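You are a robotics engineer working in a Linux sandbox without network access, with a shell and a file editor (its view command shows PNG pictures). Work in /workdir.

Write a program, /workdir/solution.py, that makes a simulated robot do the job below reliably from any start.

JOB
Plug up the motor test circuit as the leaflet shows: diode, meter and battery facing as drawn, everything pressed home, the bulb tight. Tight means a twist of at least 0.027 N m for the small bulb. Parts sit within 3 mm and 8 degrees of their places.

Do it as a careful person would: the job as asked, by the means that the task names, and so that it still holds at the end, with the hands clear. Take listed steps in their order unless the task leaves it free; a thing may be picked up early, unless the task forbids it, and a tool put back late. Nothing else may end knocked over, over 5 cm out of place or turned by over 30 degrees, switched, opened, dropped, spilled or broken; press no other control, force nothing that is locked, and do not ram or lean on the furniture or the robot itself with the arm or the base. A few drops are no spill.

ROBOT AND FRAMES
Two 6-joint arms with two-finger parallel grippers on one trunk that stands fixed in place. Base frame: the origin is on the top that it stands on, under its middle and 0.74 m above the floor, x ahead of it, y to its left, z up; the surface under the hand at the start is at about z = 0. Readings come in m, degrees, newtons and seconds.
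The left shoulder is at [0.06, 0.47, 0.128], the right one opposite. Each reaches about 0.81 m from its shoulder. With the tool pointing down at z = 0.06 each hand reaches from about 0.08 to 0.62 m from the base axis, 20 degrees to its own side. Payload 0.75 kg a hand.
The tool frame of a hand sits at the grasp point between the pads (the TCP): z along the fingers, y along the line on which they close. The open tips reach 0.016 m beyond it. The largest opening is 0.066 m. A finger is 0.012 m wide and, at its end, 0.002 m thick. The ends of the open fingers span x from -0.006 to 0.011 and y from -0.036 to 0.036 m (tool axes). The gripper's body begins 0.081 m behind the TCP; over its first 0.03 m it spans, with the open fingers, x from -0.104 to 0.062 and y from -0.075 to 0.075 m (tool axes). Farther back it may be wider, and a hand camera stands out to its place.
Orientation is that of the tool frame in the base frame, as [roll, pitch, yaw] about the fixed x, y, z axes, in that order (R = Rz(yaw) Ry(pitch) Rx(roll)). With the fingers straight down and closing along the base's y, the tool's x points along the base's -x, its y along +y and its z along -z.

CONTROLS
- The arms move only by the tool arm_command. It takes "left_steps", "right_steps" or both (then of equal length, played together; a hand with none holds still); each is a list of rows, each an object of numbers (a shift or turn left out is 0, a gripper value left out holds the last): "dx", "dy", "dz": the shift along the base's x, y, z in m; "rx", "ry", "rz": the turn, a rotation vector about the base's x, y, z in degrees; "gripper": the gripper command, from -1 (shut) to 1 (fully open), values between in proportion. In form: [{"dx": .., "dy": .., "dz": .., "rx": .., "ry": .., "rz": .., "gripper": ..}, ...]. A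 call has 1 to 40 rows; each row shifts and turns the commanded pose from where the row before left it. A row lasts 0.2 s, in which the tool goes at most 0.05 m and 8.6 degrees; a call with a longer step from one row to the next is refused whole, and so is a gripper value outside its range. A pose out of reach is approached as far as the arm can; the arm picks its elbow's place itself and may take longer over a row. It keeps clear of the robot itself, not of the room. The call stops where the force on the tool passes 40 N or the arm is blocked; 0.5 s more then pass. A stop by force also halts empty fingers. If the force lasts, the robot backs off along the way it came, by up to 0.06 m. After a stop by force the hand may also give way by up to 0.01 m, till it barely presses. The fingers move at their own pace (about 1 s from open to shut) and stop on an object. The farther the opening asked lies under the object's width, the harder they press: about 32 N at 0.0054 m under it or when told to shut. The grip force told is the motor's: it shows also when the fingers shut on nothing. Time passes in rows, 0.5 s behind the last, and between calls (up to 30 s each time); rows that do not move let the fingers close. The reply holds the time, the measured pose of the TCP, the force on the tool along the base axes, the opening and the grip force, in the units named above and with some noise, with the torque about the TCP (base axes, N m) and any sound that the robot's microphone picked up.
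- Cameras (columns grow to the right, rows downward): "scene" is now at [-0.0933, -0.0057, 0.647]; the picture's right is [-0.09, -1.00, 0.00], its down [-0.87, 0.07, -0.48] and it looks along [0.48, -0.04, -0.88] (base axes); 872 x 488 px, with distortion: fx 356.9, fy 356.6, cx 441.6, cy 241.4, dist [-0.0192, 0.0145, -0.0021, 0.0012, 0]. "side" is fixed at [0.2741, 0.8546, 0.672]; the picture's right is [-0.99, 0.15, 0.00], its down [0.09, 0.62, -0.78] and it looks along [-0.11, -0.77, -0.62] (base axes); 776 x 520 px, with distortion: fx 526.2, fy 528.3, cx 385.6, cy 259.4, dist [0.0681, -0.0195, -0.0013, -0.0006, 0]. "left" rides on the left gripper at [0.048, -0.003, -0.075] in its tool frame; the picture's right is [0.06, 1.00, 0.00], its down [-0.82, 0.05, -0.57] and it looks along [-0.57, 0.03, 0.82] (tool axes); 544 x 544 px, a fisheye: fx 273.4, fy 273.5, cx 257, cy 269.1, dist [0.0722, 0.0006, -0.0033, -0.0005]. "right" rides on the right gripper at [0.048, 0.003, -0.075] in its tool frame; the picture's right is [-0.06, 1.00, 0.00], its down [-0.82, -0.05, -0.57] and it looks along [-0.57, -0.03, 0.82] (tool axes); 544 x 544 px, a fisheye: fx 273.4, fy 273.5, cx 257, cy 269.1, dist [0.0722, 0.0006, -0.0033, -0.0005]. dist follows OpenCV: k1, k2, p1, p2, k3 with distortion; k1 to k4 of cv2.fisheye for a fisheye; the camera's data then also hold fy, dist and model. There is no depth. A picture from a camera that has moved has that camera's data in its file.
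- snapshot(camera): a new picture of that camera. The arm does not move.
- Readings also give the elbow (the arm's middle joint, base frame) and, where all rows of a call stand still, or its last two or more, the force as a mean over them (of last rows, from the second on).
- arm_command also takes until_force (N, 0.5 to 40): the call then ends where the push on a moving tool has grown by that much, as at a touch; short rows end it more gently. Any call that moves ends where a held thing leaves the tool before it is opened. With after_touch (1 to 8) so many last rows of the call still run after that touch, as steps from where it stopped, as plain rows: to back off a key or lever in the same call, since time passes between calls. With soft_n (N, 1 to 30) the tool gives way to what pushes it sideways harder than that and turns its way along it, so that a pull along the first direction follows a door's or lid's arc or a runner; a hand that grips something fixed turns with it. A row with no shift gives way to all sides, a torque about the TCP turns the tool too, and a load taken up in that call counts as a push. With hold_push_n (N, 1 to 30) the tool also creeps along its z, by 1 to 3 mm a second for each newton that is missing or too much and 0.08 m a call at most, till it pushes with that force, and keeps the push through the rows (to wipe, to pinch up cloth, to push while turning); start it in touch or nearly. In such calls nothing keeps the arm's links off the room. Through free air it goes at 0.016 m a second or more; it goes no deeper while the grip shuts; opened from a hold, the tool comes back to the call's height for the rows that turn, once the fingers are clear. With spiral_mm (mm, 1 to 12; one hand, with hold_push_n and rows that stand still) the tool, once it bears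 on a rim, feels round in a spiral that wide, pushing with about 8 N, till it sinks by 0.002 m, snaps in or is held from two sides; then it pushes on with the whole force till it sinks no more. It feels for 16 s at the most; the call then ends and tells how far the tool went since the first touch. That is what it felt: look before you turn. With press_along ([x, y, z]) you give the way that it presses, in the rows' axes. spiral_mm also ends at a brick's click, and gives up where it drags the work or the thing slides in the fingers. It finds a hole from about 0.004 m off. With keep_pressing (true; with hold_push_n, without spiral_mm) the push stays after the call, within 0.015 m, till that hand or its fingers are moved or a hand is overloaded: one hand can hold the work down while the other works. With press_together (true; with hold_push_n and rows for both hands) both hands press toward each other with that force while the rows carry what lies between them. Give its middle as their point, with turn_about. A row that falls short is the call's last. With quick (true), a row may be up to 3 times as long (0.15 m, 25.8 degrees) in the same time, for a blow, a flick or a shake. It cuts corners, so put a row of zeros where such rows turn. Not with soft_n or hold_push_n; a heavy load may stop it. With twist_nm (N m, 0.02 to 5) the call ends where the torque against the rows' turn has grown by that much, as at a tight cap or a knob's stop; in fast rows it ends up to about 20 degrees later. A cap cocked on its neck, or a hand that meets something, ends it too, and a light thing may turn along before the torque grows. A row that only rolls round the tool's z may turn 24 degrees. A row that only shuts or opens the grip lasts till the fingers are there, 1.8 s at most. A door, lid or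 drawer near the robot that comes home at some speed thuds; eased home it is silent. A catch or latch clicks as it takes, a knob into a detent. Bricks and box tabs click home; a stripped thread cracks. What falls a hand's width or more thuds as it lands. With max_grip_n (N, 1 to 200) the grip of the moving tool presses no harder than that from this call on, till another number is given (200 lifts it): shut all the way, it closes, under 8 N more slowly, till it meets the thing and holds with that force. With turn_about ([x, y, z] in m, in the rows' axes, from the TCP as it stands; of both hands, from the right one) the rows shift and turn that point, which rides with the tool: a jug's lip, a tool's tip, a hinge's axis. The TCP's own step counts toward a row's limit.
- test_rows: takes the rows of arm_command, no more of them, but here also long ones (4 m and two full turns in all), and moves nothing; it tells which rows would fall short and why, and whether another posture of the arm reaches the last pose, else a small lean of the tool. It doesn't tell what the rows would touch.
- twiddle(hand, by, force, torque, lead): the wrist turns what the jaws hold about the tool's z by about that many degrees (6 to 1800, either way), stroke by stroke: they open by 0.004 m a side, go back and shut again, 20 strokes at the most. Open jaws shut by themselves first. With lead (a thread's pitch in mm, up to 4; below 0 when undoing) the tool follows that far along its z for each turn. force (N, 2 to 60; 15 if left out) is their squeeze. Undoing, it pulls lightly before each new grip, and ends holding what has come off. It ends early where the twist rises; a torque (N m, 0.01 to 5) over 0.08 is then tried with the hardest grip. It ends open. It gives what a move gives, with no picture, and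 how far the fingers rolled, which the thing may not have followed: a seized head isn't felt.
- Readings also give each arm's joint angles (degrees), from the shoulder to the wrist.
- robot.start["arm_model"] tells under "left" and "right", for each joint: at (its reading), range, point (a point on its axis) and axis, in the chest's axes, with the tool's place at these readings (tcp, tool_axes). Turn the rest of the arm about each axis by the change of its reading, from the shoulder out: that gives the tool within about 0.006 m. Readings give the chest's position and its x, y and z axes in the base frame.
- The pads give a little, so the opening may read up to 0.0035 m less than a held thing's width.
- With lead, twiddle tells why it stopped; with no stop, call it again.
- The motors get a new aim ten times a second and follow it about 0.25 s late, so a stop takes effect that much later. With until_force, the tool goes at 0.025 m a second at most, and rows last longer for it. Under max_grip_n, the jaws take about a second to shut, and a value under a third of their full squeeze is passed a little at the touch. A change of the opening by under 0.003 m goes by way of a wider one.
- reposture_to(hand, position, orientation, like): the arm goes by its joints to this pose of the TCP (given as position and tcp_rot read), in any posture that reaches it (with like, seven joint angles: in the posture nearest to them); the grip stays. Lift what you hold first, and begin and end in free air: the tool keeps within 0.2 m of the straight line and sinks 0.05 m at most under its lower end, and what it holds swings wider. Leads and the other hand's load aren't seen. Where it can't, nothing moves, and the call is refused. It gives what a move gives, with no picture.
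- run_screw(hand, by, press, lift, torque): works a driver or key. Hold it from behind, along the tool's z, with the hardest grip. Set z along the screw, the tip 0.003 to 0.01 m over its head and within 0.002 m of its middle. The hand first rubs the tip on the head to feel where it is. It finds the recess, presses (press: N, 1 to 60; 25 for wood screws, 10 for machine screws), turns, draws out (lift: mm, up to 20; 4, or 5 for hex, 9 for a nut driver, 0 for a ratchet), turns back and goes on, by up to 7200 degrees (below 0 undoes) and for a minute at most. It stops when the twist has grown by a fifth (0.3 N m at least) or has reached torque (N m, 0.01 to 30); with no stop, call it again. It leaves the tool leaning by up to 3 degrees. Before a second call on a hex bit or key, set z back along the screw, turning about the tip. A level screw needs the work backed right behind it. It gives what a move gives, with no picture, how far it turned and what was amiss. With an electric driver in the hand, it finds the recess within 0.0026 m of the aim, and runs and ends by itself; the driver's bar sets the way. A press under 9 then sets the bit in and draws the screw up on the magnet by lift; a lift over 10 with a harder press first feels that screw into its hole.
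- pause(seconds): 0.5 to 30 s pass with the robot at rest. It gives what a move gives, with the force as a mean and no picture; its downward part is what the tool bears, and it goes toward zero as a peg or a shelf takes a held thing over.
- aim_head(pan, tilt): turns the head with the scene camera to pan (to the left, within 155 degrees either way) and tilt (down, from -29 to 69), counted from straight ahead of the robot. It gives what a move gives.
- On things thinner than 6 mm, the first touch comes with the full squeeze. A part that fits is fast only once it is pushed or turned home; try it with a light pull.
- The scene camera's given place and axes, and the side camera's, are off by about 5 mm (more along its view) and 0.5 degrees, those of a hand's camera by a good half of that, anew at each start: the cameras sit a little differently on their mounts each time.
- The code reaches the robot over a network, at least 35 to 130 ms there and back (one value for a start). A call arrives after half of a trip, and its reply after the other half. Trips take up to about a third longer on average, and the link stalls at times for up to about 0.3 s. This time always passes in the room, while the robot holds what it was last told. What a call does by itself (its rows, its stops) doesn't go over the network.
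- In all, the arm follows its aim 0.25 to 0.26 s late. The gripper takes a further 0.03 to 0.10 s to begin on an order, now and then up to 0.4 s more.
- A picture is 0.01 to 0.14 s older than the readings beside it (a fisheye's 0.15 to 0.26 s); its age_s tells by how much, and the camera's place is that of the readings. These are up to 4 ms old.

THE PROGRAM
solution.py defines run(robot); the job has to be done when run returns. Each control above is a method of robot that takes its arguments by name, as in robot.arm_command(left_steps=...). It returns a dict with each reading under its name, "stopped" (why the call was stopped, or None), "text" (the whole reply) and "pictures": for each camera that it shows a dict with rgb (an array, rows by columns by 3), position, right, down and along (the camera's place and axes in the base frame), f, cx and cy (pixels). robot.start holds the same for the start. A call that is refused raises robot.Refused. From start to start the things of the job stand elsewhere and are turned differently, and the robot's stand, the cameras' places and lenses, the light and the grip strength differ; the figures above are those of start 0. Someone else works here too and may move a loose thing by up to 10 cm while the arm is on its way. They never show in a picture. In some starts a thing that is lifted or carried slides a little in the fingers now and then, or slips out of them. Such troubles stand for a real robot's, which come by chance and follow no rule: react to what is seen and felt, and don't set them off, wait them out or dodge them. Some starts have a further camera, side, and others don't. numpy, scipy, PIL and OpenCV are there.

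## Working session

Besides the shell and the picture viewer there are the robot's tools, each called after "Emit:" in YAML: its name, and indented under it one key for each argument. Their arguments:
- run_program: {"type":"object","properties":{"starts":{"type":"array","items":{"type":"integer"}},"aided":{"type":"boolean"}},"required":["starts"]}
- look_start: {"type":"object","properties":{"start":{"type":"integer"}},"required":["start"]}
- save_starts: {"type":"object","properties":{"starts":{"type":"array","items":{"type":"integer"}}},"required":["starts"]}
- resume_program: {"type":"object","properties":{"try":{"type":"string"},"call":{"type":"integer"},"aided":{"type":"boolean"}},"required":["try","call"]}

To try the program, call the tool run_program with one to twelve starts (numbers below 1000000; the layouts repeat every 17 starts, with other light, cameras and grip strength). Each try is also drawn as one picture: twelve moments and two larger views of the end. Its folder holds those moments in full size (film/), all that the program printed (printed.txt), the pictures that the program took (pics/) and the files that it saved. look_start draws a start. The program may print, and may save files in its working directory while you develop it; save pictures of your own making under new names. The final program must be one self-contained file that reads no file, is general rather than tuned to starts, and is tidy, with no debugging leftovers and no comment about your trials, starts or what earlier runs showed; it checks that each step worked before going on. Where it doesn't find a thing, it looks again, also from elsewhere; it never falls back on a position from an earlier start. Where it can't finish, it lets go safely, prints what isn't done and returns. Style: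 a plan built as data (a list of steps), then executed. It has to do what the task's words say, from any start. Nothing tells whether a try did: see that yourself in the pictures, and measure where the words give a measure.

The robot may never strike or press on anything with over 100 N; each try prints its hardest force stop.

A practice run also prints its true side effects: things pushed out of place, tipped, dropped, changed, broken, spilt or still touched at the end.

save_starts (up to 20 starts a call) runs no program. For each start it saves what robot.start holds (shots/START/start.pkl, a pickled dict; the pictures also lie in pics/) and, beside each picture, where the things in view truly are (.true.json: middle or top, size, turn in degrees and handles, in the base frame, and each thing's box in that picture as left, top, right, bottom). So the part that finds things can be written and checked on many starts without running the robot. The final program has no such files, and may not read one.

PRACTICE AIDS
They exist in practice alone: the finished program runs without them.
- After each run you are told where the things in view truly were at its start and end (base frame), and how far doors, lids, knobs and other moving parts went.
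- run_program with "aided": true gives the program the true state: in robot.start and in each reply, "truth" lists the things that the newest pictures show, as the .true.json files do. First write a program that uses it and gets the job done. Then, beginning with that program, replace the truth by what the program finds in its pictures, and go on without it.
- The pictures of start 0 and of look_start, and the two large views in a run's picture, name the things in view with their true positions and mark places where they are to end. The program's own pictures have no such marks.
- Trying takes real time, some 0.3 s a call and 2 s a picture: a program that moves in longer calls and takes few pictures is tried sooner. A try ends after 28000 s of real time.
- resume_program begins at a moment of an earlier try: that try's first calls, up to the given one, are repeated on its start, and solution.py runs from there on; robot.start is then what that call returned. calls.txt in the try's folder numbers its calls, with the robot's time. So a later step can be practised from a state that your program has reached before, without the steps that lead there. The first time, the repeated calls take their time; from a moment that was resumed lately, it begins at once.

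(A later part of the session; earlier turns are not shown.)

```bash
cd /workdir && echo "--- 23"; sed -n '/===== set_in bulb holder/,/===== set_in bulb 1/p' runs/023_start23/trace.txt | cut -c1-210 | grep -v "glide" ; echo "--- 26"; sed -n '/===== set_in propeller/,$p' runs/023_start26/trace.txt | cut -c1-210 | grep -v "refit"
```

```text
--- 23
152 290.0 ===== set_in bulb holder 1 1 cpu 60 wall 696
152 290.0  route bulb holder 50 826 cost 4.3 l/w36/l44/c1.3+1.8/g6.5 l/w36/l45/c1.3+1.2/g6.5
153 299.6   follow left 4 q [ -11.    5.  131.   65.   47. -120.] err [-1.6  0.8  1.2] [-0.3  0.1  0.2]
154 300.6   spread left 49.0 -> 49.0 moved [ 0.1  0.5 -0.7] [ 0.1  0.  -0.1]
155 300.6  refit #24 bulb holder moved [ 0.9 -0.3 -0. ] [0.2 0.3 0.4] score 230 share 0.90
155 300.6  refit #25 bulb holder moved [ 0.7 -0.3 -0.1] [ 0.3 -0.2  0. ] score 267 share 0.85
159 306.1   shut left 200.0 -> 34.7 moved [-0.3  0.1 -0.3] [ 0.1  0.  -0.1]
161 308.2   registered 4 [ 0.1  0.4 -0.4]
161 308.2  inhand #26 bulb holder True  moved(tool) [ 0.3  0.1 -1.3] [ 0.5 -0.1 -0.3] score 148 share 0.92 alt [ 0.1  0.  -0.9] [ 0.8 -0.6 -0.1] +10 sure 0
162 315.1   follow left 5 q [ 73.  25.  92. -50.  58. -82.] err [ 0.1 -1.   2.3] [ 0.2  0.2 -0.3]
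163 315.1   registered 11 [-0.1 -0.2  0.3]
163 315.1  inhand #27 bulb holder True  moved(tool) [ 0.5  0.1 -1.6] [ 0.2 -0.  -0.3] score 198 share 0.96 alt [ 0.6  0.1 -1.7] [ 0.  -0.  -0.4] -11 sure 0
170 340.6    ! arm_command ['the left went: [-0.0006, 0.0013, -0.0006]']
170 340.6   bear left 22 {'spiral_mm': 3} - went [ 2.5 -1.9 -1.7] [-3.3 -2.4 -1. ] open 34.7 part z 50.6
171 343.6   bear left 1 {} - went [-0.9  1.2  0.1] [ 0.5  0.4 -0.3] open 34.7 part z 50.5
172 343.6  inhand #28 bulb holder True  moved(tool) [-0.   0.2 -0.5] [ 0.9 -0.1 -1.2] score 126 share 0.84 alt [-0.1  0.2 -0.3] [ 1.1 -0.4 -1.3] +30 sure 0
172 343.6 SETBACK it did not go in
174 345.5   registered 10 [ 0.1 -0.2 -0.1]
174 345.5  inhand #29 bulb holder True  moved(tool) [ 0.7  0.1 -1.6] [ 0.1  0.3 -0.1] score 210 share 0.98 alt [ 0.7  0.  -1.7] [0.4 0.4 0. ] -25 sure 0
174 345.5  route bulb holder 1 827 cost 3.2 l/w36/l44/c0.0+0.0/g5.0 l/w36/l44/c0.0+3.2/g6.5
180 370.2    ! arm_command ['the left went: [0.0028, 0.0016, -0.0013]']
180 370.2   bear left 22 {'spiral_mm': 4} - went [ 5.4 -3.6 -3.9] [-3.4 -2.4  0.6] open 34.7 part z 49.7
181 373.3   bear left 1 {} - went [-3.3  1.1 -0. ] [0.6 0.6 0.5] open 34.7 part z 49.5
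182 373.3  inhand #30 bulb holder True  moved(tool) [-0.3  0.2  1. ] [ 1.4  2.  -1. ] score 110 share 0.83 alt [ 0.8  0.4 -0.3] [-0.5  4.6 -0.5] +11 sure 0
182 373.3 SETBACK it did not go in
184 375.1   registered 10 [-0.  -0.3 -0.1]
184 375.1  inhand #31 bulb holder True  moved(tool) [-0.3 -0.   2.1] [1.4 2.8 0.3] score 111 share 0.85 alt [ 1.  -0.   0.6] [0.5 7.3 0.4] +50 sure 0
184 375.1  route bulb holder 1 827 cost 5.1 l/w36/l43/c0.0+0.0/g5.0 l/w36/l42/c0.0+5.1/g6.5
189 390.4    ! arm_command ['the left went: [-0.0023, 0.0028, -0.0097]', 'stopped in row 1 (left hand): sank; the commanded pose is now the measured one']
189 390.4   bear left 22 {'spiral_mm': 5} - went [ -2.2   2.  -14.9] [-3.5 -3.2  0.4] open 34.7 part z 37.4
190 390.4  inhand #32 bulb holder True  moved(tool) [-0.8  0.2  2.1] [0.7 1.6 0.2] score 82 share 0.73 alt [ 0.6  0.3 -0.1] [ 0.1  4.1 -0.2] +51 sure 0
191 392.3   spread left 48.7 -> 48.8 moved [-0.1  0.1 -0.1] [0. 0. 0.]
193 394.2   registered 14 [ 0.2 -0.8 -0.2]
193 394.2  refit #33 bulb holder moved [-0.2  0.9  5.7] [-3.4 -0.5  0.5] score 112 share 0.70
194 401.0   follow left 4 q [57. 34. 63.  1. 82. 55.] err [ 1.   1.2 -0. ] [0.  0.  0.2]
195 402.2   spread left 24.0 -> 23.8 moved [-0.3  0.1 -1.9] [0. 0. 0.]
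196 402.2   registered 13 [ 0.1 -0.5 -0. ]
200 409.3    ! arm_command ['heard: snap']
200 409.3   bear left 22 {} snap went [-0.2 -1.2 -5.7] [-1.1 -0.6 -0.2] open 24.6 tool [ 1.8 35.  66.1]
201 411.1  TRUTH board [0.34, 0.0, 0.024] -90.0 holder(0,37 z26 t4 y90)
201 411.1 ===== set_in bulb 1 1 cpu 65 wall 978
--- 26
324 592.3 ===== set_in propeller 0 1 cpu 85 wall 1307
324 592.3  route propeller 56 507 cost 1.9 r/w49/l14/c0.5+0.1/g6.5 r/w49/l15/c0.5+1.3/g6.5
325 596.9   follow left 1 q [ -8. -27. 106.   0. 100.  -9.] err [-0.4 -0.1 -1. ] [-0.1 -0.5  0. ]
326 599.7   follow right 2 q [ 40.   1. 121.  12.  74.  31.] err [ 1.1  0.4 -2. ] [-0.1  0.7 -0.4]
327 600.6   spread right 62.4 -> 62.1 moved [-0.2 -0.1 -0.1] [-0.8  0.2 -0.7]
329 602.7   glide right 30 err [ 0.3 -0.2 -0.6] [0.  0.  0.2] dq [-0.06, 0.12, 0.0, -0.02, -0.07, -0.22]
330 603.9   glide right 7 err [-0.5 -0.3  0.3] [ 0.2 -0.  -0.2] dq [-0.07, -0.22, 0.21, 0.16, -0.13, 0.01]
331 604.6   glide right 4 err [-0.7  0.2 -0. ] [-0.2  0.   0.3] dq [0.21, 0.06, -0.06, -0.15, 0.15, 0.07]
332 610.4   shut right 200.0 -> 45.1 moved [-0.7  0.  -0. ] [-0.2  0.4 -0.2]
333 612.4   glide right 45 err [ 0.5 -1.3 -1.3] [-0.2  0.1 -0.2] dq [-0.23, 0.19, 0.1, -0.06, -0.05, 0.03]
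334 612.4   registered 9 [-0.4  0.5 -0.4]
334 612.4  inhand #61 propeller True  moved(tool) [ 0.1 -1.3 -0.3] [-0.6 -0.5 -0.4] score 448 share 0.94 alt [ 0.1 -1.3 -0.2] [-0.6 -0.7 -0.4] -2 sure 0
335 619.4   follow right 2 q [  56.   45.   39.   -4.   85. -151.] err [-0.   0.2  1.1] [-0.4 -0.   0.1]
336 619.4   registered 8 [-0.9  0.1  0.4]
336 619.4  inhand #62 propeller True  moved(tool) [ 0.1 -1.3 -0.4] [-0.9 -0.6 -0.3] score 428 share 0.94 alt [ 0.1 -1.3 -0.4] [-0.9 -0.8 -0.4] -4 sure 0
337 620.9   glide right 10 err [-0.4  0.9 -0.4] [ 0.1  0.4 -0. ] dq [-0.05, 0.39, -0.7, 0.4, 0.47, -0.07]
338 622.1   glide right 8 err [ 1.2 -0.7  0. ] [ 0.  -0.3 -0.1] dq [-0.05, -0.17, 0.35, -0.27, -0.36, 0.13]
339 622.8   glide right 4 err [-1.7  0.2  0. ] [-0.   0.   0.1] dq [0.15, -0.22, 0.39, -0.02, -0.14, 0.06]
340 623.6   glide right 2 err [-1.5  0.4 -0.2] [0.  0.1 0.1] dq [0.1, -0.08, 0.17, 0.13, -0.02, -0.02]
341 624.3   glide right 2 err [ 0.8 -0.3  0.5] [ 0.1 -0.   0. ] dq [-0.1, -0.04, -0.02, 0.05, -0.05, -0.12]
342 631.5    ! arm_command ['the right went: [0.0015, 0.0033, -0.0138]', 'stopped in row 1 (right hand): sank; the commanded pose is now the measured one']
342 631.5   bear right 15 {'spiral_mm': 3} - went [  3.2   5.4 -15.2] [ 1.9 -1.4  0.1] open 44.8 part z 89.5
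343 631.5  inhand #63 propeller True  moved(tool) [ 0.2 -1.4 -0.5] [-1.2 -1.3 -0.4] score 385 share 0.90 alt [ 0.2 -1.5 -0.4] [-1.3 -1.9 -0.4] +5 sure 0
344 632.8   spread right 62.4 -> 61.8 moved [0. 0. 0.] [ 2.4 -1.9  0.3]
345 634.5   glide right 55 err [-1.3  1.3  3.7] [ 0.5  0.2 -0.3] dq [0.06, -0.06, -0.57, 0.35, 0.38, 0.31]
346 634.5   registered 10 [-0.3  0.1 -0. ]
347 636.5   spread left 66.0 -> 65.9 moved [ 0.  -0.   0.1] [-0.2  0.2  1.6]
348 642.9   follow right 1 q [ -9. -26. 106.   3. 103.  -7.] err [ 0.8 -1.   1.4] [-0.1  0.   0.3]
349 647.0   follow left 1 q [ 45.  36.  49.  17.  90. -75.] err [ 1.6  0.3 -1. ] [ 0.1 -0.3 -0. ]
351 650.1   follow left 1 q [  64.   26.   70.  -24.   74. -111.] err [-1.7 -0.2  0.3] [ 0.1 -0.1  0.5]
352 650.1 SETBACK it does not sit in its place
353 652.8   spread left 66.0 -> 65.9 moved [-0.2  0.1  0.3] [-0.2 -0.  -0. ]
354 654.4   follow left 1 q [  59.   32.   54.  -12.   87. -122.] err [ 0.8 -0.3 -1. ] [-0.  -0.3 -0.1]
356 657.4   follow left 1 q [ 39.  33.  56.  28.  87. -82.] err [-1.1  0.9 -1.6] [ 0.2  0.1 -0.2]
357 657.4  search #80 propeller at [67.5 26.2 81.2] tilt 90 score -198 share 0.18 cpu 1.5
357 657.4  leads propeller 0 cpu 0.0
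358 660.0   spread left 66.0 -> 65.9 moved [ 0.2  0.3 -0.4] [-0.2  0.1 -0. ]
359 664.4   follow left 1 q [53. 28. 63.  0. 89. 52.] err [ 0.8 -0.   1.8] [ 0.2 -0.1 -0.2]
361 666.4   follow left 1 q [31. 13. 85.  0. 82. 31.] err [ 1.  -0.3  0.2] [-0.1 -0.3 -0.2]
363 668.2   follow left 1 q [11.  2. 99.  0. 79. 11.] err [-0.4 -1.   1.4] [-0.  -0.1  0. ]
365 670.2   follow left 1 q [ 29. -24. 125.   0.  78.  29.] err [ 0.5 -1.1 -2.3] [0.1 0.  0.3]
367 672.3   follow left 1 q [ 58.  -3. 104.   1.  78.  58.] err [0.  1.8 1.1] [-0.   0.3 -0. ]
369 675.1   follow left 1 q [64.  9. 90. 14. 86.  1.] err [-0.6 -0.4 -1.1] [ 0. -0. -0.]
371 678.3    ! arm_command ['heard: thud']
371 678.3   follow left 1 q [ -8. -27. 105.  -0. 101.  -9.] err [ 1.3 -0.   1.7] [ 0.2 -0.3 -0.2]
372 679.1   spread right 66.0 -> 65.9 moved [-0.3  0.3  0. ] [-0.1 -0.1  0. ]
373 682.4   follow right 1 q [51. 28. 63.  4. 91. 54.] err [-2.1 -0.  -1.1] [ 0.2  0.3 -0.3]
375 684.5   follow right 1 q [30. 14. 83.  3. 86. 32.] err [-0.2  0.4 -0.1] [-0.1  0.1  0. ]
377 686.3   follow right 1 q [10.  4. 96.  3. 82. 12.] err [1.6 2.5 0.1] [ 0.1 -0.2  0.1]
379 688.3   follow right 1 q [ 26. -22. 124.   3.  81.  29.] err [ 1.9 -2.1 -0.3] [-0.1 -0.2 -0. ]
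381 690.4   follow right 1 q [ 56.  -2. 104.   3.  81.  59.] err [-1.7 -2.1  1.1] [ 0.  -0.  -0.1]
383 693.2   follow right 1 q [61. 10. 90. 17. 90.  2.] err [-0.8  1.8  0.4] [-0.   0.3  0.1]
385 696.4   follow right 1 q [ -9. -27. 106.   3. 103.  -7.] err [ 0.4  0.  -0.5] [-0.3 -0.1  0.3]
387 697.5  leads propeller 1 (-84,-522):366 cpu 0.4
388 699.4   spread right 66.0 -> 65.9 moved [-0.1 -0.   0.1] [-0.2 -0.4 -0. ]
389 701.3   follow right 1 q [  6. -23. 138. -15.  71.  16.] err [-0.5 -1.   0.8] [ 0.1  0.1 -0.2]
391 704.4   follow right 1 q [-19.  -7. 124.   7.  83. -77.] err [-0.3  1.3 -1.6] [-0.2 -0.  -0.3]
392 704.4  search #81 propeller at [ -74.5 -516.3    4.9] tilt 180 score 482 share 0.94 cpu 1.2
392 704.4  route propeller 12 507 cost 3.6 r/w49/l14/c1.5+1.4/g6.5 r/w49/l15/c1.5+0.6/g6.5
393 708.1   follow right 2 q [ -2.  -7. 133.  -6.  69. -28.] err [ 0.4 -1.4  0.9] [ 0.1 -0.1  0.4]
394 709.4   spread right 62.4 -> 61.8 moved [ 0.  -0.   0.1] [-0.4  0.  -0.8]
396 711.5   glide right 34 err [-0.1  0.6  1.5] [ 0.  -0.  -0.2] dq [0.07, -0.26, -0.1, 0.16, 0.37, 0.12]
397 712.7   glide right 10 err [0.6 0.1 0.5] [-0.   0.  -0.1] dq [0.01, 0.05, -0.19, 0.04, 0.18, 0.04]
398 713.4   glide right 5 err [ 0.1  0.4 -0.2] [ 0.1 -0.   0.1] dq [0.04, -0.0, 0.03, 0.09, -0.08, -0.09]
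399 719.2   shut right 200.0 -> 44.8 moved [-0.2  0.   0.1] [-0.2  0.  -0.4]
400 721.1   glide right 45 err [-1.1 -0.1 -2.1] [-0.   0.2  0.3] dq [0.02, 0.2, 0.34, -0.09, -0.36, -0.13]
401 721.1   registered 0 [ 0.  0. -0.]
401 721.1  inhand #84 propeller True  moved(tool) [ 0.  -1.4 -0.1] [-0.2 -0.3 -0.6] score 346 share 0.95 alt [ 0.  -1.5 -0.1] [-0.3 -0.4 -0.7] +1 sure 0
402 727.5   follow right 2 q [  56.   45.   38.   -3.   86. -150.] err [ 0.8 -1.6  3.1] [ 0.1  0.1 -0.4]
403 727.5   registered 8 [ 0.  -0.   0.2]
403 727.5  inhand #85 propeller True  moved(tool) [-0.1 -1.4 -0.2] [-0.5 -0.3 -0.7] score 434 share 0.94 alt [-0.1 -1.5 -0.2] [-0.6 -0.5 -0.7] -1 sure 0
404 729.3   glide right 12 err [0.4 0.7 0.8] [ 0.1 -0.1  0.2] dq [-0.01, 0.13, -0.36, 0.05, 0.08, -0.21]
405 730.5   glide right 9 err [-0.6 -0.2 -3.3] [ 0.1 -0.2  0.3] dq [0.05, -0.47, 1.52, -0.09, -1.25, -0.15]
406 731.2   glide right 1 err [-0.2 -0.2  1.8] [ 0.2  0.3 -0.3] dq [-0.08, -0.02, -0.33, 0.29, 0.39, 0.23]
407 732.0   glide right 2 err [ 0.4 -0.7 -2.7] [-0.6  0.  -0.3] dq [0.05, 0.44, -0.34, -0.35, 0.42, 0.3]
408 732.7   glide right 3 err [ 0.2 -0.3 -1. ] [ 0.1 -0.3  0.2] dq [0.01, -0.38, 0.94, -0.16, -0.83, -0.07]
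409 751.5    ! arm_command ['the right went: [-0.0022, 0.0001, -0.0015]', 'heard: snap']
409 751.5   bear right 15 {'spiral_mm': 4} snap went [-1.  -1.6 -9. ] [ 3.7 -3.9 -0. ] open 44.2 part z 94.7
410 754.4   bear right 1 {} - went [-1.1 -0.1  0.4] [-0.2  0.2 -0.1] open 44.2 part z 95.0
411 755.4   spread right 62.4 -> 62.1 moved [0. 0. 0.] [-17.5   7.  -13.5]
412 757.1   glide right 55 err [-3.4  0.3 -9. ] [-0.9  0.6  0.1] dq [0.32, 0.64, 0.41, -0.03, 0.09, 0.22]
413 757.1   registered 14 [ 0.8  0.4 -0.3]
413 757.1  TRUTH board [0.339, 0.0, 0.024] -90.0 holder(0,35 z22 t0 y-90) motor(57,36 z22 t0 y-90) bulb(0,35 z52 t0 y-89) propeller(57,31 z94 t0 y112)
```

```bash
cd /workdir && echo "--- 31"; sed -n '/===== set_in bulb 1/,/===== screw/p' runs/023_start31/trace.txt | cut -c1-210 | grep -v "glide"; echo "--- 27"; sed -n '/===== set_in bulb 1/,/===== screw/p' runs/023_start27/trace.txt | cut -c1-210 | grep -v "glide"; cd dev; python3 ins.py $(ls ../runs | grep ^023) | cut -c1-150
```

```text
--- 31
210 384.2 ===== set_in bulb 1 1 cpu 72 wall 819
210 384.2  route bulb 425 6708 cost 0.7 l/w15/l0/c0.7+0.0/g6.5 l/w15/l0/c0.7+0.0/g6.5
211 389.7   follow left 2 q [ 14.  -9. 132.  -1.  57.  14.] err [ 0.4 -0.8 -1.9] [0.2 0.8 0.2]
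212 390.8   spread left 28.2 -> 27.9 moved [-0.2  0.  -1.2] [0.1 0.1 0.5]
213 390.8  refit #41 bulb moved [0.6 0.1 0.3] [-0.2  0.1 -0.2] score 116 share 0.99
213 390.8  refit #42 bulb moved [0.4 0.1 0.7] [-0.1 -0.4 -0.4] score 100 share 0.98
217 397.0   shut left 18.0 -> 13.9 moved [ 0.5 -0.1 -0. ] [0.3 0.2 0.8]
219 399.0   registered 2 [-0.1  0.1 -0. ]
219 399.0  inhand #43 bulb True  moved(tool) [-0.8  0.  -0.4] [-0.1  0.   0. ] score 78 share 0.97 alt [-0.8  0.  -0.4] [-0.1  0.1  0. ] +4 sure 0
220 403.4   follow right 1 q [ -7. -26. 105.  -2. 101.  -4.] err [ 0.9  0.3 -0.9] [-0.3 -0.   0.1]
221 406.9   follow left 2 q [58. 34. 62. -1. 83. 56.] err [ 0.7 -0.8  0.3] [-0.2  0.   0.3]
222 406.9   registered 14 [ 0.1 -0.2  0.4]
222 406.9  inhand #44 bulb True  moved(tool) [-0.4  0.  -1.3] [-0.2  0.1  0. ] score 59 share 0.84 alt [-0.3  0.  -1.6] [-0.3  0.2 -0. ] +5 sure 0
226 428.2    ! arm_command ['the left went: [0.0017, 0.0014, -0.0044]']
226 428.2   bear left 5 {'spiral_mm': 3} - went [ 2.1  1.  -7.8] [-1.2 -1.7 -0.4] open 13.9 part z 65.3
227 431.3   bear left 1 {} - went [0.1 0.1 0.1] [0.2 0.2 0. ] open 13.9 part z 65.4
228 431.3  inhand #45 bulb True  moved(tool) [-0.2 -0.  -3.6] [-0.6  0.5 -0. ] score 75 share 1.00 alt [-0.2 -0.  -3.7] [-0.8  2.1  0. ] -6 sure 0
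228 431.3 SETBACK it did not go in
230 433.0   registered 12 [-0.3 -0.8  0.3]
230 433.0  inhand #46 bulb True  moved(tool) [-0.2  0.3 -3.3] [0.5 0.4 0. ] score 59 share 0.82 alt [ 0.1  0.3 -3.8] [0.5 1.7 0. ] -2 sure 0
230 433.0  route bulb 1 6708 cost inf 
231 437.7   follow left 3 q [ 78.  -7. 122.  -1.  64.  77.] err [0.5 1.5 5.7] [ 0.  -0.2  0.2]
233 442.8   bear left 2 {} - went [-0.2  0.2 -8.2] [ 0.1 -0.   0. ] open 13.7 part z 16.3
234 444.9   spread left 25.7 -> 25.8 moved [-0.  -0.  -0.1] [0. 0. 0.]
235 446.8 SETBACK no way to its place from this grasp
236 449.3   spread left 66.0 -> 65.7 moved [ 0.2 -0.6  1.3] [0. 0. 0.]
237 451.5   follow left 2 q [ 84. -21. 136. -10.  49. 117.] err [ 0.3  1.  -0.2] [ 0.4 -0.   0.2]
239 454.7   follow left 1 q [ 64.  -2. 118.  15.  72. 146.] err [ 0.4 -0.8  0.2] [-0.2 -0.5  0. ]
240 454.7  search #47 bulb at [-218.7  182.    18.1] tilt 0 score 122 share 0.93 cpu 0.5
240 454.7  route bulb 526 6708 cost 0.7 l/w15/l0/c0.7+0.0/g6.5 l/w15/l0/c0.7+0.0/g6.5
241 464.5   follow left 2 q [  80.   -4.  126.   -1.   57. -114.] err [-1.1  1.6  0.2] [ 0.1 -0.   0.2]
242 466.7   spread left 28.2 -> 28.1 moved [-0.3  0.5 -1.9] [ 0.  -0.   0.1]
243 466.7  refit #48 bulb moved [-0.4 -0.4  0.3] [ 0.1 -0.2 -0.3] score 89 share 0.88
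243 466.7  refit #49 bulb moved [-0.3 -0.4  0.5] [-0.  -0.4  0. ] score 96 share 0.92
247 472.6   shut left 18.0 -> 13.9 moved [ 0.3  0.1 -1.2] [-0.1  0.  -0.1]
249 474.7   registered 0 [0. 0. 0.]
249 474.7  inhand #50 bulb True  moved(tool) [ 0.2  0.1 -0.3] [ 0.2  0.1 -0. ] score 72 share 1.00 alt [ 0.4  0.1 -0.6] [ 0.2 -0.6  0. ] -2 sure 0
250 477.9   follow left 2 q [  58.   34.   63.   -0.   82. -124.] err [1.7 0.6 0.6] [-0.3 -0.1 -0.3]
251 477.9   registered 11 [-1.2 -0.7  0.8]
251 477.9  inhand #51 bulb True  moved(tool) [-0.2  0.   0.1] [ 0.5  0.  -0. ] score 74 share 0.94 alt [-0.7  0.1  1.1] [ 0.5  0.7 -0. ] -6 sure 0
255 492.3    ! arm_command ['the left went: [0.0015, -0.0006, -0.0066]', 'stopped in row 1 (left hand): sank; the commanded pose is now the measured one']
255 492.3   bear left 5 {'spiral_mm': 5} - went [ 1.7 -0.8 -7.9] [-0.8 -0.2 -0.1] open 13.9 part z 64.2
256 492.3  inhand #52 bulb True  moved(tool) [-1.4  0.3 -1.4] [ 0.4 -0.2  0. ] score 80 share 0.97 alt [-1.   0.3 -2.1] [ 0.5 -1.1  0. ] +6 sure 0
257 493.6   spread left 28.2 -> 28.8 moved [-0.8 -0.6 -0.3] [0. 0. 0.]
259 495.5   registered 16 [-0.6 -0.9 -0.2]
259 495.5  refit #53 bulb moved [ 0.4 -0.2  1.2] [ 0.2  0.4 -0.2] score 104 share 0.95
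259 495.5  TRUTH board [0.341, 0.0, 0.024] -90.0 holder(0,36 z22 t0 y-90) bulb(0,36 z57 t0 y-166)
259 495.5 ===== screw_tight bulb 1 1 cpu 81 wall 1028
--- 27
186 347.8 ===== set_in bulb 1 1 cpu 70 wall 773
186 347.8  route bulb 45 9068 cost 6.3 l/w8/l0/c2.5+0.2/g6.5 r/w15/l45/c0.9+0.0/g5.0 r/w15/l0/c0.9+0.0/g6.5
187 355.0   follow left 2 q [  6. -11. 136.  -2.  56. -86.] err [ 0.4 -1.  -0.8] [ 0.7  0.4 -0.1]
188 356.2   spread left 21.1 -> 20.6 moved [-0.1  0.  -0.5] [0.1 0.1 0.5]
189 356.2  refit #34 bulb moved [-1.1 -0.  -0. ] [ 0. -0. -0.] score -146 share 0.03
189 356.2 SETBACK it is not where it was
190 358.9   spread left 66.0 -> 65.5 moved [-0.1  0.  -0.8] [0.1 0.2 1.3]
191 361.5   follow left 2 q [ -8. -23. 139.  17.  58. -73.] err [ 1.6  1.7 -0.2] [ 0.2 -0.   0.1]
193 364.4   follow left 1 q [  15.   -2.  117.   -6.   81. -100.] err [-0.8 -0.9 -0.4] [-0.   0.1  0.1]
194 364.4  search #35 bulb at [  9.3 481.5  18. ] tilt 0 score -101 share 0.02 cpu 0.4
194 364.4  leads bulb 20 (38,414):136 (-146,-80):48 (-166,-116):45 (-12,-6):38 (4,74):34 (94,-216):23 cpu 1.2
195 367.2   spread left 66.0 -> 65.5 moved [ 0.5 -0.2  0.2] [-0.1  0.1  0.8]
196 369.4   follow left 1 q [ 20. -24. 138.   2.  49. -98.] err [0.8 0.8 1.3] [-0.   0.1  0. ]
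198 372.5   follow left 1 q [  36.   -1.  117.  -16.   75. -135.] err [-1.2 -0.4 -2.2] [-0.2  0.3 -0.1]
199 372.5  search #36 bulb at [ 39.9 409.7   7.6] tilt 90 score 121 share 0.74 cpu 0.5
199 372.5  route bulb 14 9068 cost inf 
200 379.1   follow left 2 q [ 23.  -4. 127.  -2.  56.  -0.] err [-0.1  0.3  0.9] [0.  0.1 0.2]
201 380.5   spread left 28.2 -> 28.7 moved [-0.7 -0.2 -0.9] [-0.   0.   0.2]
202 380.5  refit #37 bulb moved [-0.1 -0.  -0.2] [0.2 0.4 0.8] score 133 share 0.79
202 380.5  refit #38 bulb moved [ 0.  -0.1 -0.7] [0.3 0.2 0.2] score 108 share 0.74
206 386.4   shut left 18.0 -> 14.0 moved [ 0.1 -0.3 -1. ] [ 0.1 -0.   0.2]
208 388.4  inhand #39 bulb True  moved(tool) [ 1.4  0.1 -2.5] [-0.1 -0.1  0.4] score 79 share 0.86 alt [ 1.9  0.  -3.5] [-0.2  0.2  0.5] -6 sure 0
209 390.9   follow left 2 q [ 15.  -6. 123.  -2.  64.  -8.] err [ 1.1 -0.7  0.1] [0.1 0.  0.4]
211 395.9   bear left 2 {} - went [ 0.3 -0.  -8.5] [ 0. -0.  0.] open 14.0 part z 14.5
212 396.9   spread left 26.0 -> 25.9 moved [-0.3  0.3 -0.9] [-0.   0.   0.1]
213 398.7 SETBACK there was no good way to its place from where it lay
214 401.3   spread left 66.0 -> 66.1 moved [ 0.3 -0.3  1.4] [-0.   0.   0.2]
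215 403.7   follow left 2 q [ 27.  12. 104. -15.  86. -25.] err [0.6 0.6 1. ] [-0.3  0.1  0.3]
217 406.8   follow left 3 q [  2. -15. 133.  16.  54. -64.] err [-0.7 -0.4  0. ] [ 0.2 -0.2 -0.1]
218 406.8  search #40 bulb at [ 56.4 450.7   7.5] tilt 90 score 142 share 0.83 cpu 0.4
218 406.8  route bulb 20 9068 cost 6.2 l/w8/l0/c2.5+0.1/g6.5 r/w15/l45/c0.9+0.0/g5.0 r/w15/l0/c0.9+0.0/g6.5
219 410.3   follow left 2 q [ 14.  -5. 129.  -1.  56.  -9.] err [ 0.7 -0.2  0.9] [-0.2 -0.2  0.2]
220 412.7   spread left 21.1 -> 22.4 moved [-0.6  0.3 -1.1] [-0.1 -0.  -0. ]
221 412.7  refit #41 bulb moved [ 0.3 -0.2 -0.2] [ 0.1  0.1 -1.6] score 119 share 0.70
221 412.7  refit #42 bulb moved [ 0.2 -0.1 -0.3] [ 0.4  0.5 -0.1] score 120 share 0.76
225 418.6   shut left 18.0 -> 7.7 moved [-0.3 -0.5 -0.5] [-0.   0.   0.1]
227 420.6   registered 0 [-0.  0.  0.]
227 420.6  inhand #43 bulb True  moved(tool) [ 0.3  0.2 -1.3] [ 0.  -0.1 -0. ] score 36 share 0.88 alt [ 0.8  0.2 -2. ] [0.  0.5 0.1] +4 sure 0
228 424.8   follow right 1 q [ -8. -27. 106.  -1.  99.  -8.] err [1.  0.5 0.2] [-0.1  0.1 -0. ]
229 428.6   follow left 2 q [73. 10. 95. -2. 31.  5.] err [ 0.2 -0.1  0.1] [-0.1  0.2  0.4]
230 428.6   registered 10 [ 1.3  1.4 -0.3]
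230 428.6  inhand #44 bulb True  moved(tool) [ 0.1  0.  -1.4] [-0.   0.4  0.3] score 30 share 0.84 alt [ 1.4 -0.1 -3.1] [-0.   2.9  0.2] +24 sure 0
231 432.3   follow right 1 q [ 46.  -6. 105.  43.  62. 103.] err [1.2 0.5 0.1] [-0.1 -0.1 -0.2]
232 433.3   spread right 25.2 -> 24.8 moved [-0.  -0.2  0.2] [-0.2  1.5 -0.1]
233 433.3  offered #45 bulb moved [-1.3 -2.3 -0.3] [0.2 0.1 0. ] score 61 share 0.95
235 435.3  offered #46 bulb moved [-1.1 -3.   0.6] [-0.   0.2  0.3] score 67 share 0.95
241 442.2   shut right 18.0 -> 14.0 moved [0.5 0.1 0. ] [-0.1  0.4  1.3]
242 443.2   spread left 18.7 -> 18.5 moved [-0.3 -0.3 -0. ] [ 0.2  0.  -0.1]
244 445.3  inhand #47 bulb True  moved(tool) [ 0.3 -0.2 -1.7] [-0.1 -0.1 -0. ] score 79 share 1.00 alt [ 0.8 -0.1 -2.6] [-0.1 -1.  -0. ] -3 sure 0
245 449.4   follow left 1 q [ -7. -26. 105.  -2. 101.  -4.] err [3.6 0.3 1.9] [0.2 0.4 0.3]
246 457.0   follow right 1 q [  64.   32.   65.   -1.   80. -116.] err [ 0.8 -0.1 -2.9] [-0.   0.3 -0.5]
247 457.0   registered 12 [-0.  -0.7 -0.1]
247 457.0  inhand #48 bulb True  moved(tool) [ 0.3 -0.1 -1.8] [ 0.1 -0.1 -0. ] score 78 share 0.91 alt [ 1.2 -0.1 -3.5] [ 0.1 -1.5 -0. ] +18 sure 0
252 478.7    ! arm_command ['the right went: [0.0024, 0.001, -0.004]']
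252 478.7   bear right 5 {'spiral_mm': 5} - went [  2.3   0.7 -11.9] [0.  0.1 0.1] open 14.0 part z 62.3
253 481.7   bear right 1 {} - went [ 0.2 -0.9 -0.1] [-0.2  0.1  0.1] open 14.0 part z 62.2
254 481.7  inhand #49 bulb True  moved(tool) [-1.7 -0.2 -4.2] [ 0.2  0.  -0. ] score 77 share 0.92 alt [-1.  -0.2 -5.6] [ 0.4 -0.8  0. ] +22 sure 0
255 483.0   spread right 28.2 -> 28.0 moved [-0.   0.   0.1] [ 2.  -2.1 -3.6]
257 484.9   registered 15 [-0.4 -1.1 -0.7]
257 484.9  refit #50 bulb moved [ 0.1  0.5 -0.2] [0.6 0.5 0.1] score 81 share 0.80
257 484.9  TRUTH board [0.29, -0.049, 0.024] -90.0 holder(1,36 z22 t1 y90) bulb(1,36 z57 t1 y-156)
257 484.9 ===== screw_tight bulb 1 1 cpu 82 wall 1033
--- 023_start19
 406 holder    ( 0, 0 z 37 t 1 y  0) ( 0, 0 z 22 t 0 y  0)  4.5s snap reg 11 [0.4 0.4 0.5]  [ 0.6 -0.3 1. ] [ 0.9 -0.3 0.4] score 136 share 0.87 alt [
 459 bulb      ( 0, 1 z 62 t 0 y 77) ( 0, 0 z 57 t 1 y 75) 17.3s - reg 7 [-0.4 -0.6  0.3]  [ 0.6 0.1 -0.7] [-0.6 0. 0. ] score 71 share 0.99 alt [ 0.8
 650 motor     ( 0, 0 z 38 t 1 y  0) ( 0, 0 z 22 t 0 y  0)  5.8s snap reg 10 [-0.4 -0.2  0.9]  [-1.3 0.2 -0.8] [-0.5 0.2 0. ] score 222 share 1.00 alt
 693 propeller ( 2,-5 z101 t 3 y 51) ( 2,-5 z 90 t 5 y 51)  9.3s snap reg 10 [-0.2 -0.3 -0.1]  [-0.1 0.6 -0.3] [-0.6 3. 1.2] score 386 share 0.89 alt 
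--- 023_start20
 366 holder    ( 0, 1 z 38 t 2 y  0) ( 0, 0 z 22 t 0 y  0)  9.8s snap reg 10 [ 0.1 -0.3  0. ]  [-0.1 0.4 -0.2] [-1.8 -0.2 -0.3] score 72 share 0.75 al
 411 bulb      ( 2,-3 z 63 t 0 y 45) ( 0, 1 z 57 t 1 y 43) 14.9s - reg 8 [0.  1.1 0.4]  [-0. 0.2 -0.9] [-0.1 0.2 -0. ] score 74 share 0.89 alt [-1.3 0
 607 motor     ( 0, 1 z 38 t 1 y  0) (-1, 0 z 22 t 2 y  0)  6.9s snap reg 7 [-0.2 -0.2  0.4]  [-0.4 0.2 0. ] [-0.9 0.7 -0.2] score 318 share 0.85 alt 
 653 propeller (-2,-4 z102 t 1 y 22) ( 0,-7 z 93 t 2 y 22)  9.8s snap reg 8 [-0.4  0.  -0.3]  [ 0. -1.2 -0.8] [-0.3 -0.5 -0.6] score 422 share 0.94 al
--- 023_start22
 355 holder    ( 0, 0 z 39 t 2 y  1) ( 0, 0 z 22 t 1 y  0)  8.6s snap reg 12 [ 1.  -0.3  0.4]  [ 0.5 0.3 -2. ] [-2.1 -0.5 0.1] score 67 share 0.68 alt
 393 bulb      ( 1, 1 z 64 t 0 y-87) ( 0,-1 z 57 t 2 y-83)  6.5s - reg 12 [-1.1 -0.5 -0.4]  [ 0.4 0.2 -0.6] [ 0.1 0.1 -0. ] score 73 share 0.90 alt [ 
 575 motor     ( 0, 0 z 38 t 1 y  0) ( 0,-1 z 22 t 0 y  0)  4.2s snap reg 7 [-0.3 -0.  -0. ]  [ 1.3 0. -1.7] [-1. 0.9 0.7] score 310 share 0.84 alt [ 
 613 propeller ( 0,-5 z101 t 1 y 22) ( 1,-3 z 94 t 1 y 22)  2.8s snap reg 9 [-0.8 -0.1 -0.1]  [ 0.1 -1.2 -1.2] [-0.7 -0.7 -2.5] score 398 share 0.94 a
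--- 023_start23
 340 holder    ( 0, 1 z 37 t 0 y  0) ( 4,-2 z 35 t 4 y -1) 18.7s - reg 11 [-0.1 -0.2  0.3]  [ 0.5 0.1 -1.6] [ 0.2 -0. -0.3] score 198 share 0.96 alt [
 370 holder    ( 0, 1 z 38 t 0 y  1) ( 7,-4 z 34 t 8 y  1) 18.8s - reg 10 [ 0.1 -0.2 -0.1]  [ 0.7 0.1 -1.6] [ 0.1 0.3 -0.1] score 210 share 0.98 alt [
 390 holder    ( 0, 0 z 40 t 3 y  0) (-2, 1 z 25 t 7 y  0) 10.8s - reg 10 [-0.  -0.3 -0.1]  [-0.3 -0. 2.1] [1.4 2.8 0.3] score 111 share 0.85 alt [ 1.
 462 bulb      ( 1, 1 z 63 t 0 y-44) ( 0, 2 z 57 t 3 y-45) 18.5s - reg 12 [ 0.  -0.5 -0. ]  [ 0.3 0.1 -0.1] [ 0.2 -0.1 0. ] score 80 share 0.94 alt [ 
 663 motor     ( 0, 0 z 36 t 1 y  0) ( 0,-1 z 22 t 0 y  0)  3.6s snap reg 6 [-0.8  0.   0.1]  [1.6 0. 1.4] [-0.1 2. 0.2] score 290 share 0.74 alt [1.4
 702 propeller (-1,-5 z101 t 1 y 22) ( 0,-4 z 94 t 1 y 22)  2.8s snap reg 8 [-0.9 -0.5  0. ]  [ 0.1 -1.1 -0.9] [-1.2 -0.6 0.4] score 394 share 0.92 al
--- 023_start24
 355 holder    (-1,-1 z 37 t 1 y  1) ( 0, 0 z 22 t 0 y  0)  5.0s snap reg 10 [ 1.  -0.4  0.3]  [-0.3 0.2 1.2] [-1.6 0.3 0.5] score 87 share 0.73 alt [
 420 bulb      ( 1,-1 z 62 t 1 y 74) ( 2, 2 z 57 t 3 y 75) 12.0s - reg 11 [ 0.1 -0.3  0.2]  [ 0.9 -0. -1.3] [-0.1 0.7 -0.1] score 73 share 0.94 alt [ 
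 606 motor     ( 0,-1 z 37 t 2 y  1) ( 0, 0 z 22 t 0 y  0)  4.1s snap reg 7 [-0.5 -0.2 -0.1]  [0.2 0.1 2.6] [-1. 0.6 -0.2] score 264 share 0.81 alt [0
 646 propeller (-6, 4 z102 t 1 y 82) (-5,-1 z 93 t 3 y 83) 11.5s snap reg 7 [-0.2 -1.2 -0. ]  [ 0.8 -1.1 -0.5] [ 2.9 -1.6 -9.1] score 440 share 0.94 a
--- 023_start26
 370 holder    ( 0,-1 z 39 t 1 y  1) ( 0, 0 z 22 t 0 y  0)  4.0s snap reg 10 [0.3 0.2 0.4]  [-0.5 0. 0.3] [-0. -0.5 0.6] score 88 share 0.77 alt [-0.7
 410 bulb      ( 0,-1 z 63 t 0 y 20) (-1, 2 z 57 t 2 y 19) 10.6s - reg 7 [0.3 0.3 0.2]  [-0. 0.1 -0.5] [0.2 0. 0.1] score 80 share 0.98 alt [ 0.1 0.1 
 589 motor     (-1,-1 z 39 t 1 y  0) ( 0,-1 z 22 t 0 y  0)  3.9s snap reg 5 [ 0.1 -0.4 -0.4]  [ 0.2 0.3 -1.3] [-0.6 0.8 -0.7] score 245 share 0.78 alt
 631 propeller ( 0,-5 z102 t 1 y 22) ( 4, 0 z 86 t 2 y 22)  7.2s - reg 8 [-0.9  0.1  0.4]  [ 0.1 -1.3 -0.4] [-0.9 -0.6 -0.3] score 428 share 0.94 alt 
 751 propeller ( 0,-5 z101 t 1 y 22) (-1,-5 z 94 t 0 y 22) 18.8s snap reg 8 [ 0.  -0.   0.2]  [-0.1 -1.4 -0.2] [-0.5 -0.3 -0.7] score 434 share 0.94 a
--- 023_start27
 344 holder    ( 0, 1 z 37 t 1 y  0) ( 0, 0 z 22 t 0 y  0)  4.1s snap reg 10 [ 0.1 -0.2  0.3]  [-0.5 -0.2 -0.9] [ 0.6 -0.1 0.2] score 123 share 0.85 a
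 478 bulb      ( 0, 0 z 64 t 1 y-67) ( 2, 1 z 57 t 2 y-66) 17.6s - reg 12 [-0.  -0.7 -0.1]  [ 0.3 -0.1 -1.8] [ 0.1 -0.1 -0. ] score 78 share 0.91 alt 
 676 motor     ( 0,-1 z 37 t 2 y  0) ( 3, 0 z 26 t 4 y  0)  9.9s - reg 5 [-0.5 -0.2  0.9]  [ 1.2 0.1 -1.6] [-0.5 1.6 0.2] score 447 share 0.89 alt [ 1
 746 propeller ( 0,-6 z102 t 1 y 22) (-2,-4 z 93 t 2 y 21) 17.8s snap reg 11 [-0.3 -0.1  0. ]  [-0.2 -0.3 -0.7] [-1.2 1. 1.3] score 421 share 0.94 alt
--- 023_start28
 373 holder    ( 1,-1 z 38 t 1 y  1) ( 0,-1 z 22 t 4 y  0) 18.4s - reg 9 [-0.3  0.2  0.2]  [-1.3 -0.1 -1.2] [0.2 0.8 0.2] score 186 share 0.92 alt [-1
 433 bulb      ( 1,-1 z 61 t 0 y-39) ( 2, 0 z 57 t 2 y-43) 18.6s - reg 11 [-2.1 -0.3  0.8]  [ 0.6 0.1 -1.2] [ 0.5 0. -0. ] score 67 share 0.93 alt [ 1
 594 motor     ( 0, 0 z 37 t 0 y  0) ( 0, 1 z 22 t 0 y  0)  4.2s snap reg 6 [-0.8 -0.3  0.7]  [ 0.5 -0.1 1.1] [-0. 3.1 0.6] score 485 share 0.93 alt [
 629 propeller (-4, 3 z102 t 0 y 82) (-4, 3 z 94 t 1 y 81)  4.9s snap reg 8 [-0.9 -0.9  0.2]  [ 0.3 -1.3 -0.6] [-0.2 -0.6 -1.5] score 395 share 0.93 a
--- 023_start30
 334 holder    (-1, 1 z 37 t 3 y  0) ( 0, 1 z 22 t 1 y  0)  8.7s snap reg 10 [0.8 0.6 1.1]  [-1.1 0.4 -0.5] [-1.8 -0.3 -0.6] score 81 share 0.76 alt [
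 372 bulb      ( 0,-1 z 62 t 1 y -3) ( 0,-1 z 57 t 2 y -3)  9.5s - reg 11 [0.3 1.8 0.1]  [ 0.5 0.1 -1.3] [-0.1 -0. -0. ] score 68 share 0.95 alt [ 0.9
 573 motor     ( 0,-2 z 39 t 1 y  0) (-1, 0 z 22 t 1 y  0)  7.6s snap reg 9 [-0.4  0.9 -0. ]  [0.1 0.1 2.2] [-0.1 1.1 0.4] score 272 share 0.77 alt [0
 626 propeller ( 0,-4 z102 t 1 y 22) (-1,-4 z 94 t 0 y 22) 18.8s snap reg 8 [-0.3 -0.4  0.1]  [ 0.1 -1.3 -0.6] [-0.7 -0.9 0.5] score 433 share 0.93 al
--- 023_start31
 381 holder    (-1, 0 z 39 t 2 y  0) ( 1, 0 z 22 t 1 y  0)  4.7s snap reg 12 [ 0.2 -0.1  0. ]  [-0.5 0.3 0.3] [-1.1 -0.5 0.5] score 90 share 0.77 alt 
 428 bulb      ( 0,-1 z 62 t 1 y-88) ( 2, 0 z 57 t 2 y-88) 17.4s - reg 14 [ 0.1 -0.2  0.4]  [-0.4 0. -1.3] [-0.2 0.1 0. ] score 59 share 0.84 alt [-0.
 492 bulb      ( 0, 1 z 62 t 1 y-74) ( 1, 0 z 57 t 2 y-76) 10.6s - reg 11 [-1.2 -0.7  0.8]  [-0.2 0. 0.1] [ 0.5 0. -0. ] score 74 share 0.94 alt [-0.7
 690 motor     ( 0, 1 z 37 t 0 y  0) ( 0, 0 z 22 t 0 y  0)  5.6s snap reg 4 [-0.7  0.   0.7]  [ 0.9 0.2 -2.1] [-1.4 1.1 0.4] score 372 share 0.84 alt 
 749 propeller (-1,-5 z101 t 1 y 22) ( 1,-5 z 94 t 1 y 22) 18.7s snap reg 8 [-0.9 -0.2  0.4]  [-0.1 -1.2 -0.9] [-0.4 -0.4 -2.3] score 379 share 0.90 a
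--- 023_start32
 356 holder    ( 1, 0 z 38 t 1 y  1) ( 0, 1 z 22 t 1 y  0)  4.5s snap reg 9 [ 0.  -0.   0.2]  [-1.1 0.4 -0. ] [-0.6 -0.4 0.6] score 82 share 0.89 alt 
 413 bulb      (-1, 0 z 62 t 0 y-46) ( 0, 1 z 57 t 1 y-44) 18.2s - reg 7 [ 0.7  0.2 -0.2]  [ 0.4 0.2 -1.4] [-0. 0. -0.] score 76 share 0.92 alt [ 0.7 
 607 motor     ( 0, 1 z 38 t 2 y  0) ( 0, 0 z 22 t 0 y  0)  4.1s snap reg 2 [-0.9  1.   0.3]  [ 0.3 0.1 -0.9] [-0. 1.6 -0.1] score 312 share 0.90 alt 
 647 propeller (-2,-4 z101 t 1 y -8) (-2,-1 z 90 t 7 y -7)  3.3s - reg 9 [-1.  -0.2 -0.3]  [ 0.7 -0.5 -1.6] [-0.4 -2.4 1. ] score 356 share 0.90 alt [
--- 023_start33
 383 holder    (-1, 0 z 39 t 1 y  0) ( 0, 0 z 22 t 0 y  0)  5.4s snap reg 12 [ 0.7 -0.2  0.3]  [ 0. 0.2 -0. ] [-0.9 0.2 -0.1] score 82 share 0.76 alt 
 431 bulb      ( 1, 1 z 63 t 1 y-26) ( 1, 2 z 57 t 2 y-29) 14.9s - reg 8 [-0.4 -1.7 -0. ]  [ 0.4 -0.1 -0.5] [-0. 0.3 0. ] score 86 share 0.96 alt [ 0.
 630 motor     (-1, 0 z 38 t 0 y  0) ( 0, 0 z 22 t 0 y  0)  5.1s snap reg 7 [-0.4 -0.3 -0.1]  [ 0.3 0.1 -1.3] [-0.3 1.1 0. ] score 294 share 0.86 alt 
 683 propeller ( 1,-4 z101 t 0 y 22) ( 0,-4 z 94 t 1 y 22) 17.7s snap reg 9 [-0.6 -1.1  0.1]  [ 0.1 -1.3 -0.8] [-0.7 -0.9 -0.7] score 426 share 0.93 a
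```

```bash
cd /workdir && ls runs | cut -d_ -f1 | sort -u | tr '\n' ' '; grep -l "until_force" runs/*/calls.txt | head; grep -h "stopped in row" runs/*/trace.txt runs/*/printed.txt 2>/dev/null | sed 's/.*stopped in row [0-9]*//' | sed 's/[0-9.]\+/N/g' | sort | uniq -c | sort -rn | head -20; echo; grep -h -A3 "bear .*spiral" runs/023_start*/trace.txt | grep -A2 "bear .* 1 {}" | grep "spread" | cut -c1-120
```

```text
002 003 004 005 006 007 008 009 010 011 012 013 014 015 016 017 018 019 020 021 022 023      91  (left hand): sank; the commanded pose is now the measured one']
     82  (right hand): sank; the commanded pose is now the measured one']
     53  (left hand): the torque grew by the amount asked; the commanded pose is now the measured one']
     26  (right hand): it sank and bears again, or is held from two sides; the commanded pose is now the measured one']
     25  (left hand): it sank and bears again, or is held from two sides; the commanded pose is now the measured one']
      6  (right hand): the force on the tool passed its limit at N N (the readings are from after the stop); the commanded pose is now the measured one
      6  (left hand): the force on the tool passed its limit at N N (the readings are from after the stop); the commanded pose is now the measured one']
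      5  (right hand): the arm was blocked (upper arm on something outside); the commanded pose is now the measured one
      4  (left hand): the held thing left the tool; the commanded pose is now the measured one']
      4  (left hand): the force on the tool passed its limit at N N (the readings are from after the stop); the commanded pose is now the measured one
      3  (right hand): the arm was blocked (upper arm on something outside); the commanded pose is now the measured one']
      2  (right hand): the held thing left the tool; the commanded pose is now the measured one']
      2  (right hand): the held thing left the tool; the commanded pose is now the measured one
      2  (right hand): the force on the tool passed its limit at N N (the readings are from after the stop); the commanded pose is now the measured one']
      2  (right hand): the arm was blocked (forearm on something outside); the commanded pose is now the measured one
      2  (left hand): the held thing left the tool; the commanded pose is now the measured one
      1  (right hand): the arm was blocked (upper arm on something outside); the commanded pose is now the measured oneN Not done: link, link, link, link, diode, resistor, meter, bulb holder, bulb, bulb, bulb holder, speed control, fuse, knob, motor, propeller, batteryN
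      1  (right hand): the arm was blocked (forearm on something outside); the commanded pose is now the measured one']
      1  (left hand): it sank and bears again, or is held from two sides; the commanded pose is now the measured one None pos [N, -N, N] -N F [N, -N, N] T [-N, -N, N] [([N, -N, N], N, N)]

227 467.7   spread left 28.2 -> 28.0 moved [-0.8 -0.4  0.1] [0.  0.  0.1]
411 755.4   spread right 62.4 -> 62.1 moved [0. 0. 0.] [-17.5   7.  -13.5]
255 483.0   spread right 28.2 -> 28.0 moved [-0.   0.   0.1] [ 2.  -2.1 -3.6]
377 750.4   spread right 62.4 -> 63.3 moved [0. 0. 0.] [-4.6  2.4 -2.8]
235 438.0   spread left 28.2 -> 28.0 moved [ 2.8  2.3 -1.7] [0. 0. 0.]
329 630.6   spread right 62.4 -> 62.7 moved [-0.  -0.   0.1] [-11.8   4.3 -13.2]
374 753.7   spread right 62.4 -> 62.4 moved [0. 0. 0.] [ 1.7 -2.8 -3.2]
205 417.8   spread left 28.2 -> 28.1 moved [-1.   2.2  0.1] [0. 0. 0.]
341 688.0   spread right 62.4 -> 62.7 moved [-0.   0.   0.1] [ 2.  -0.5  0.3]
```

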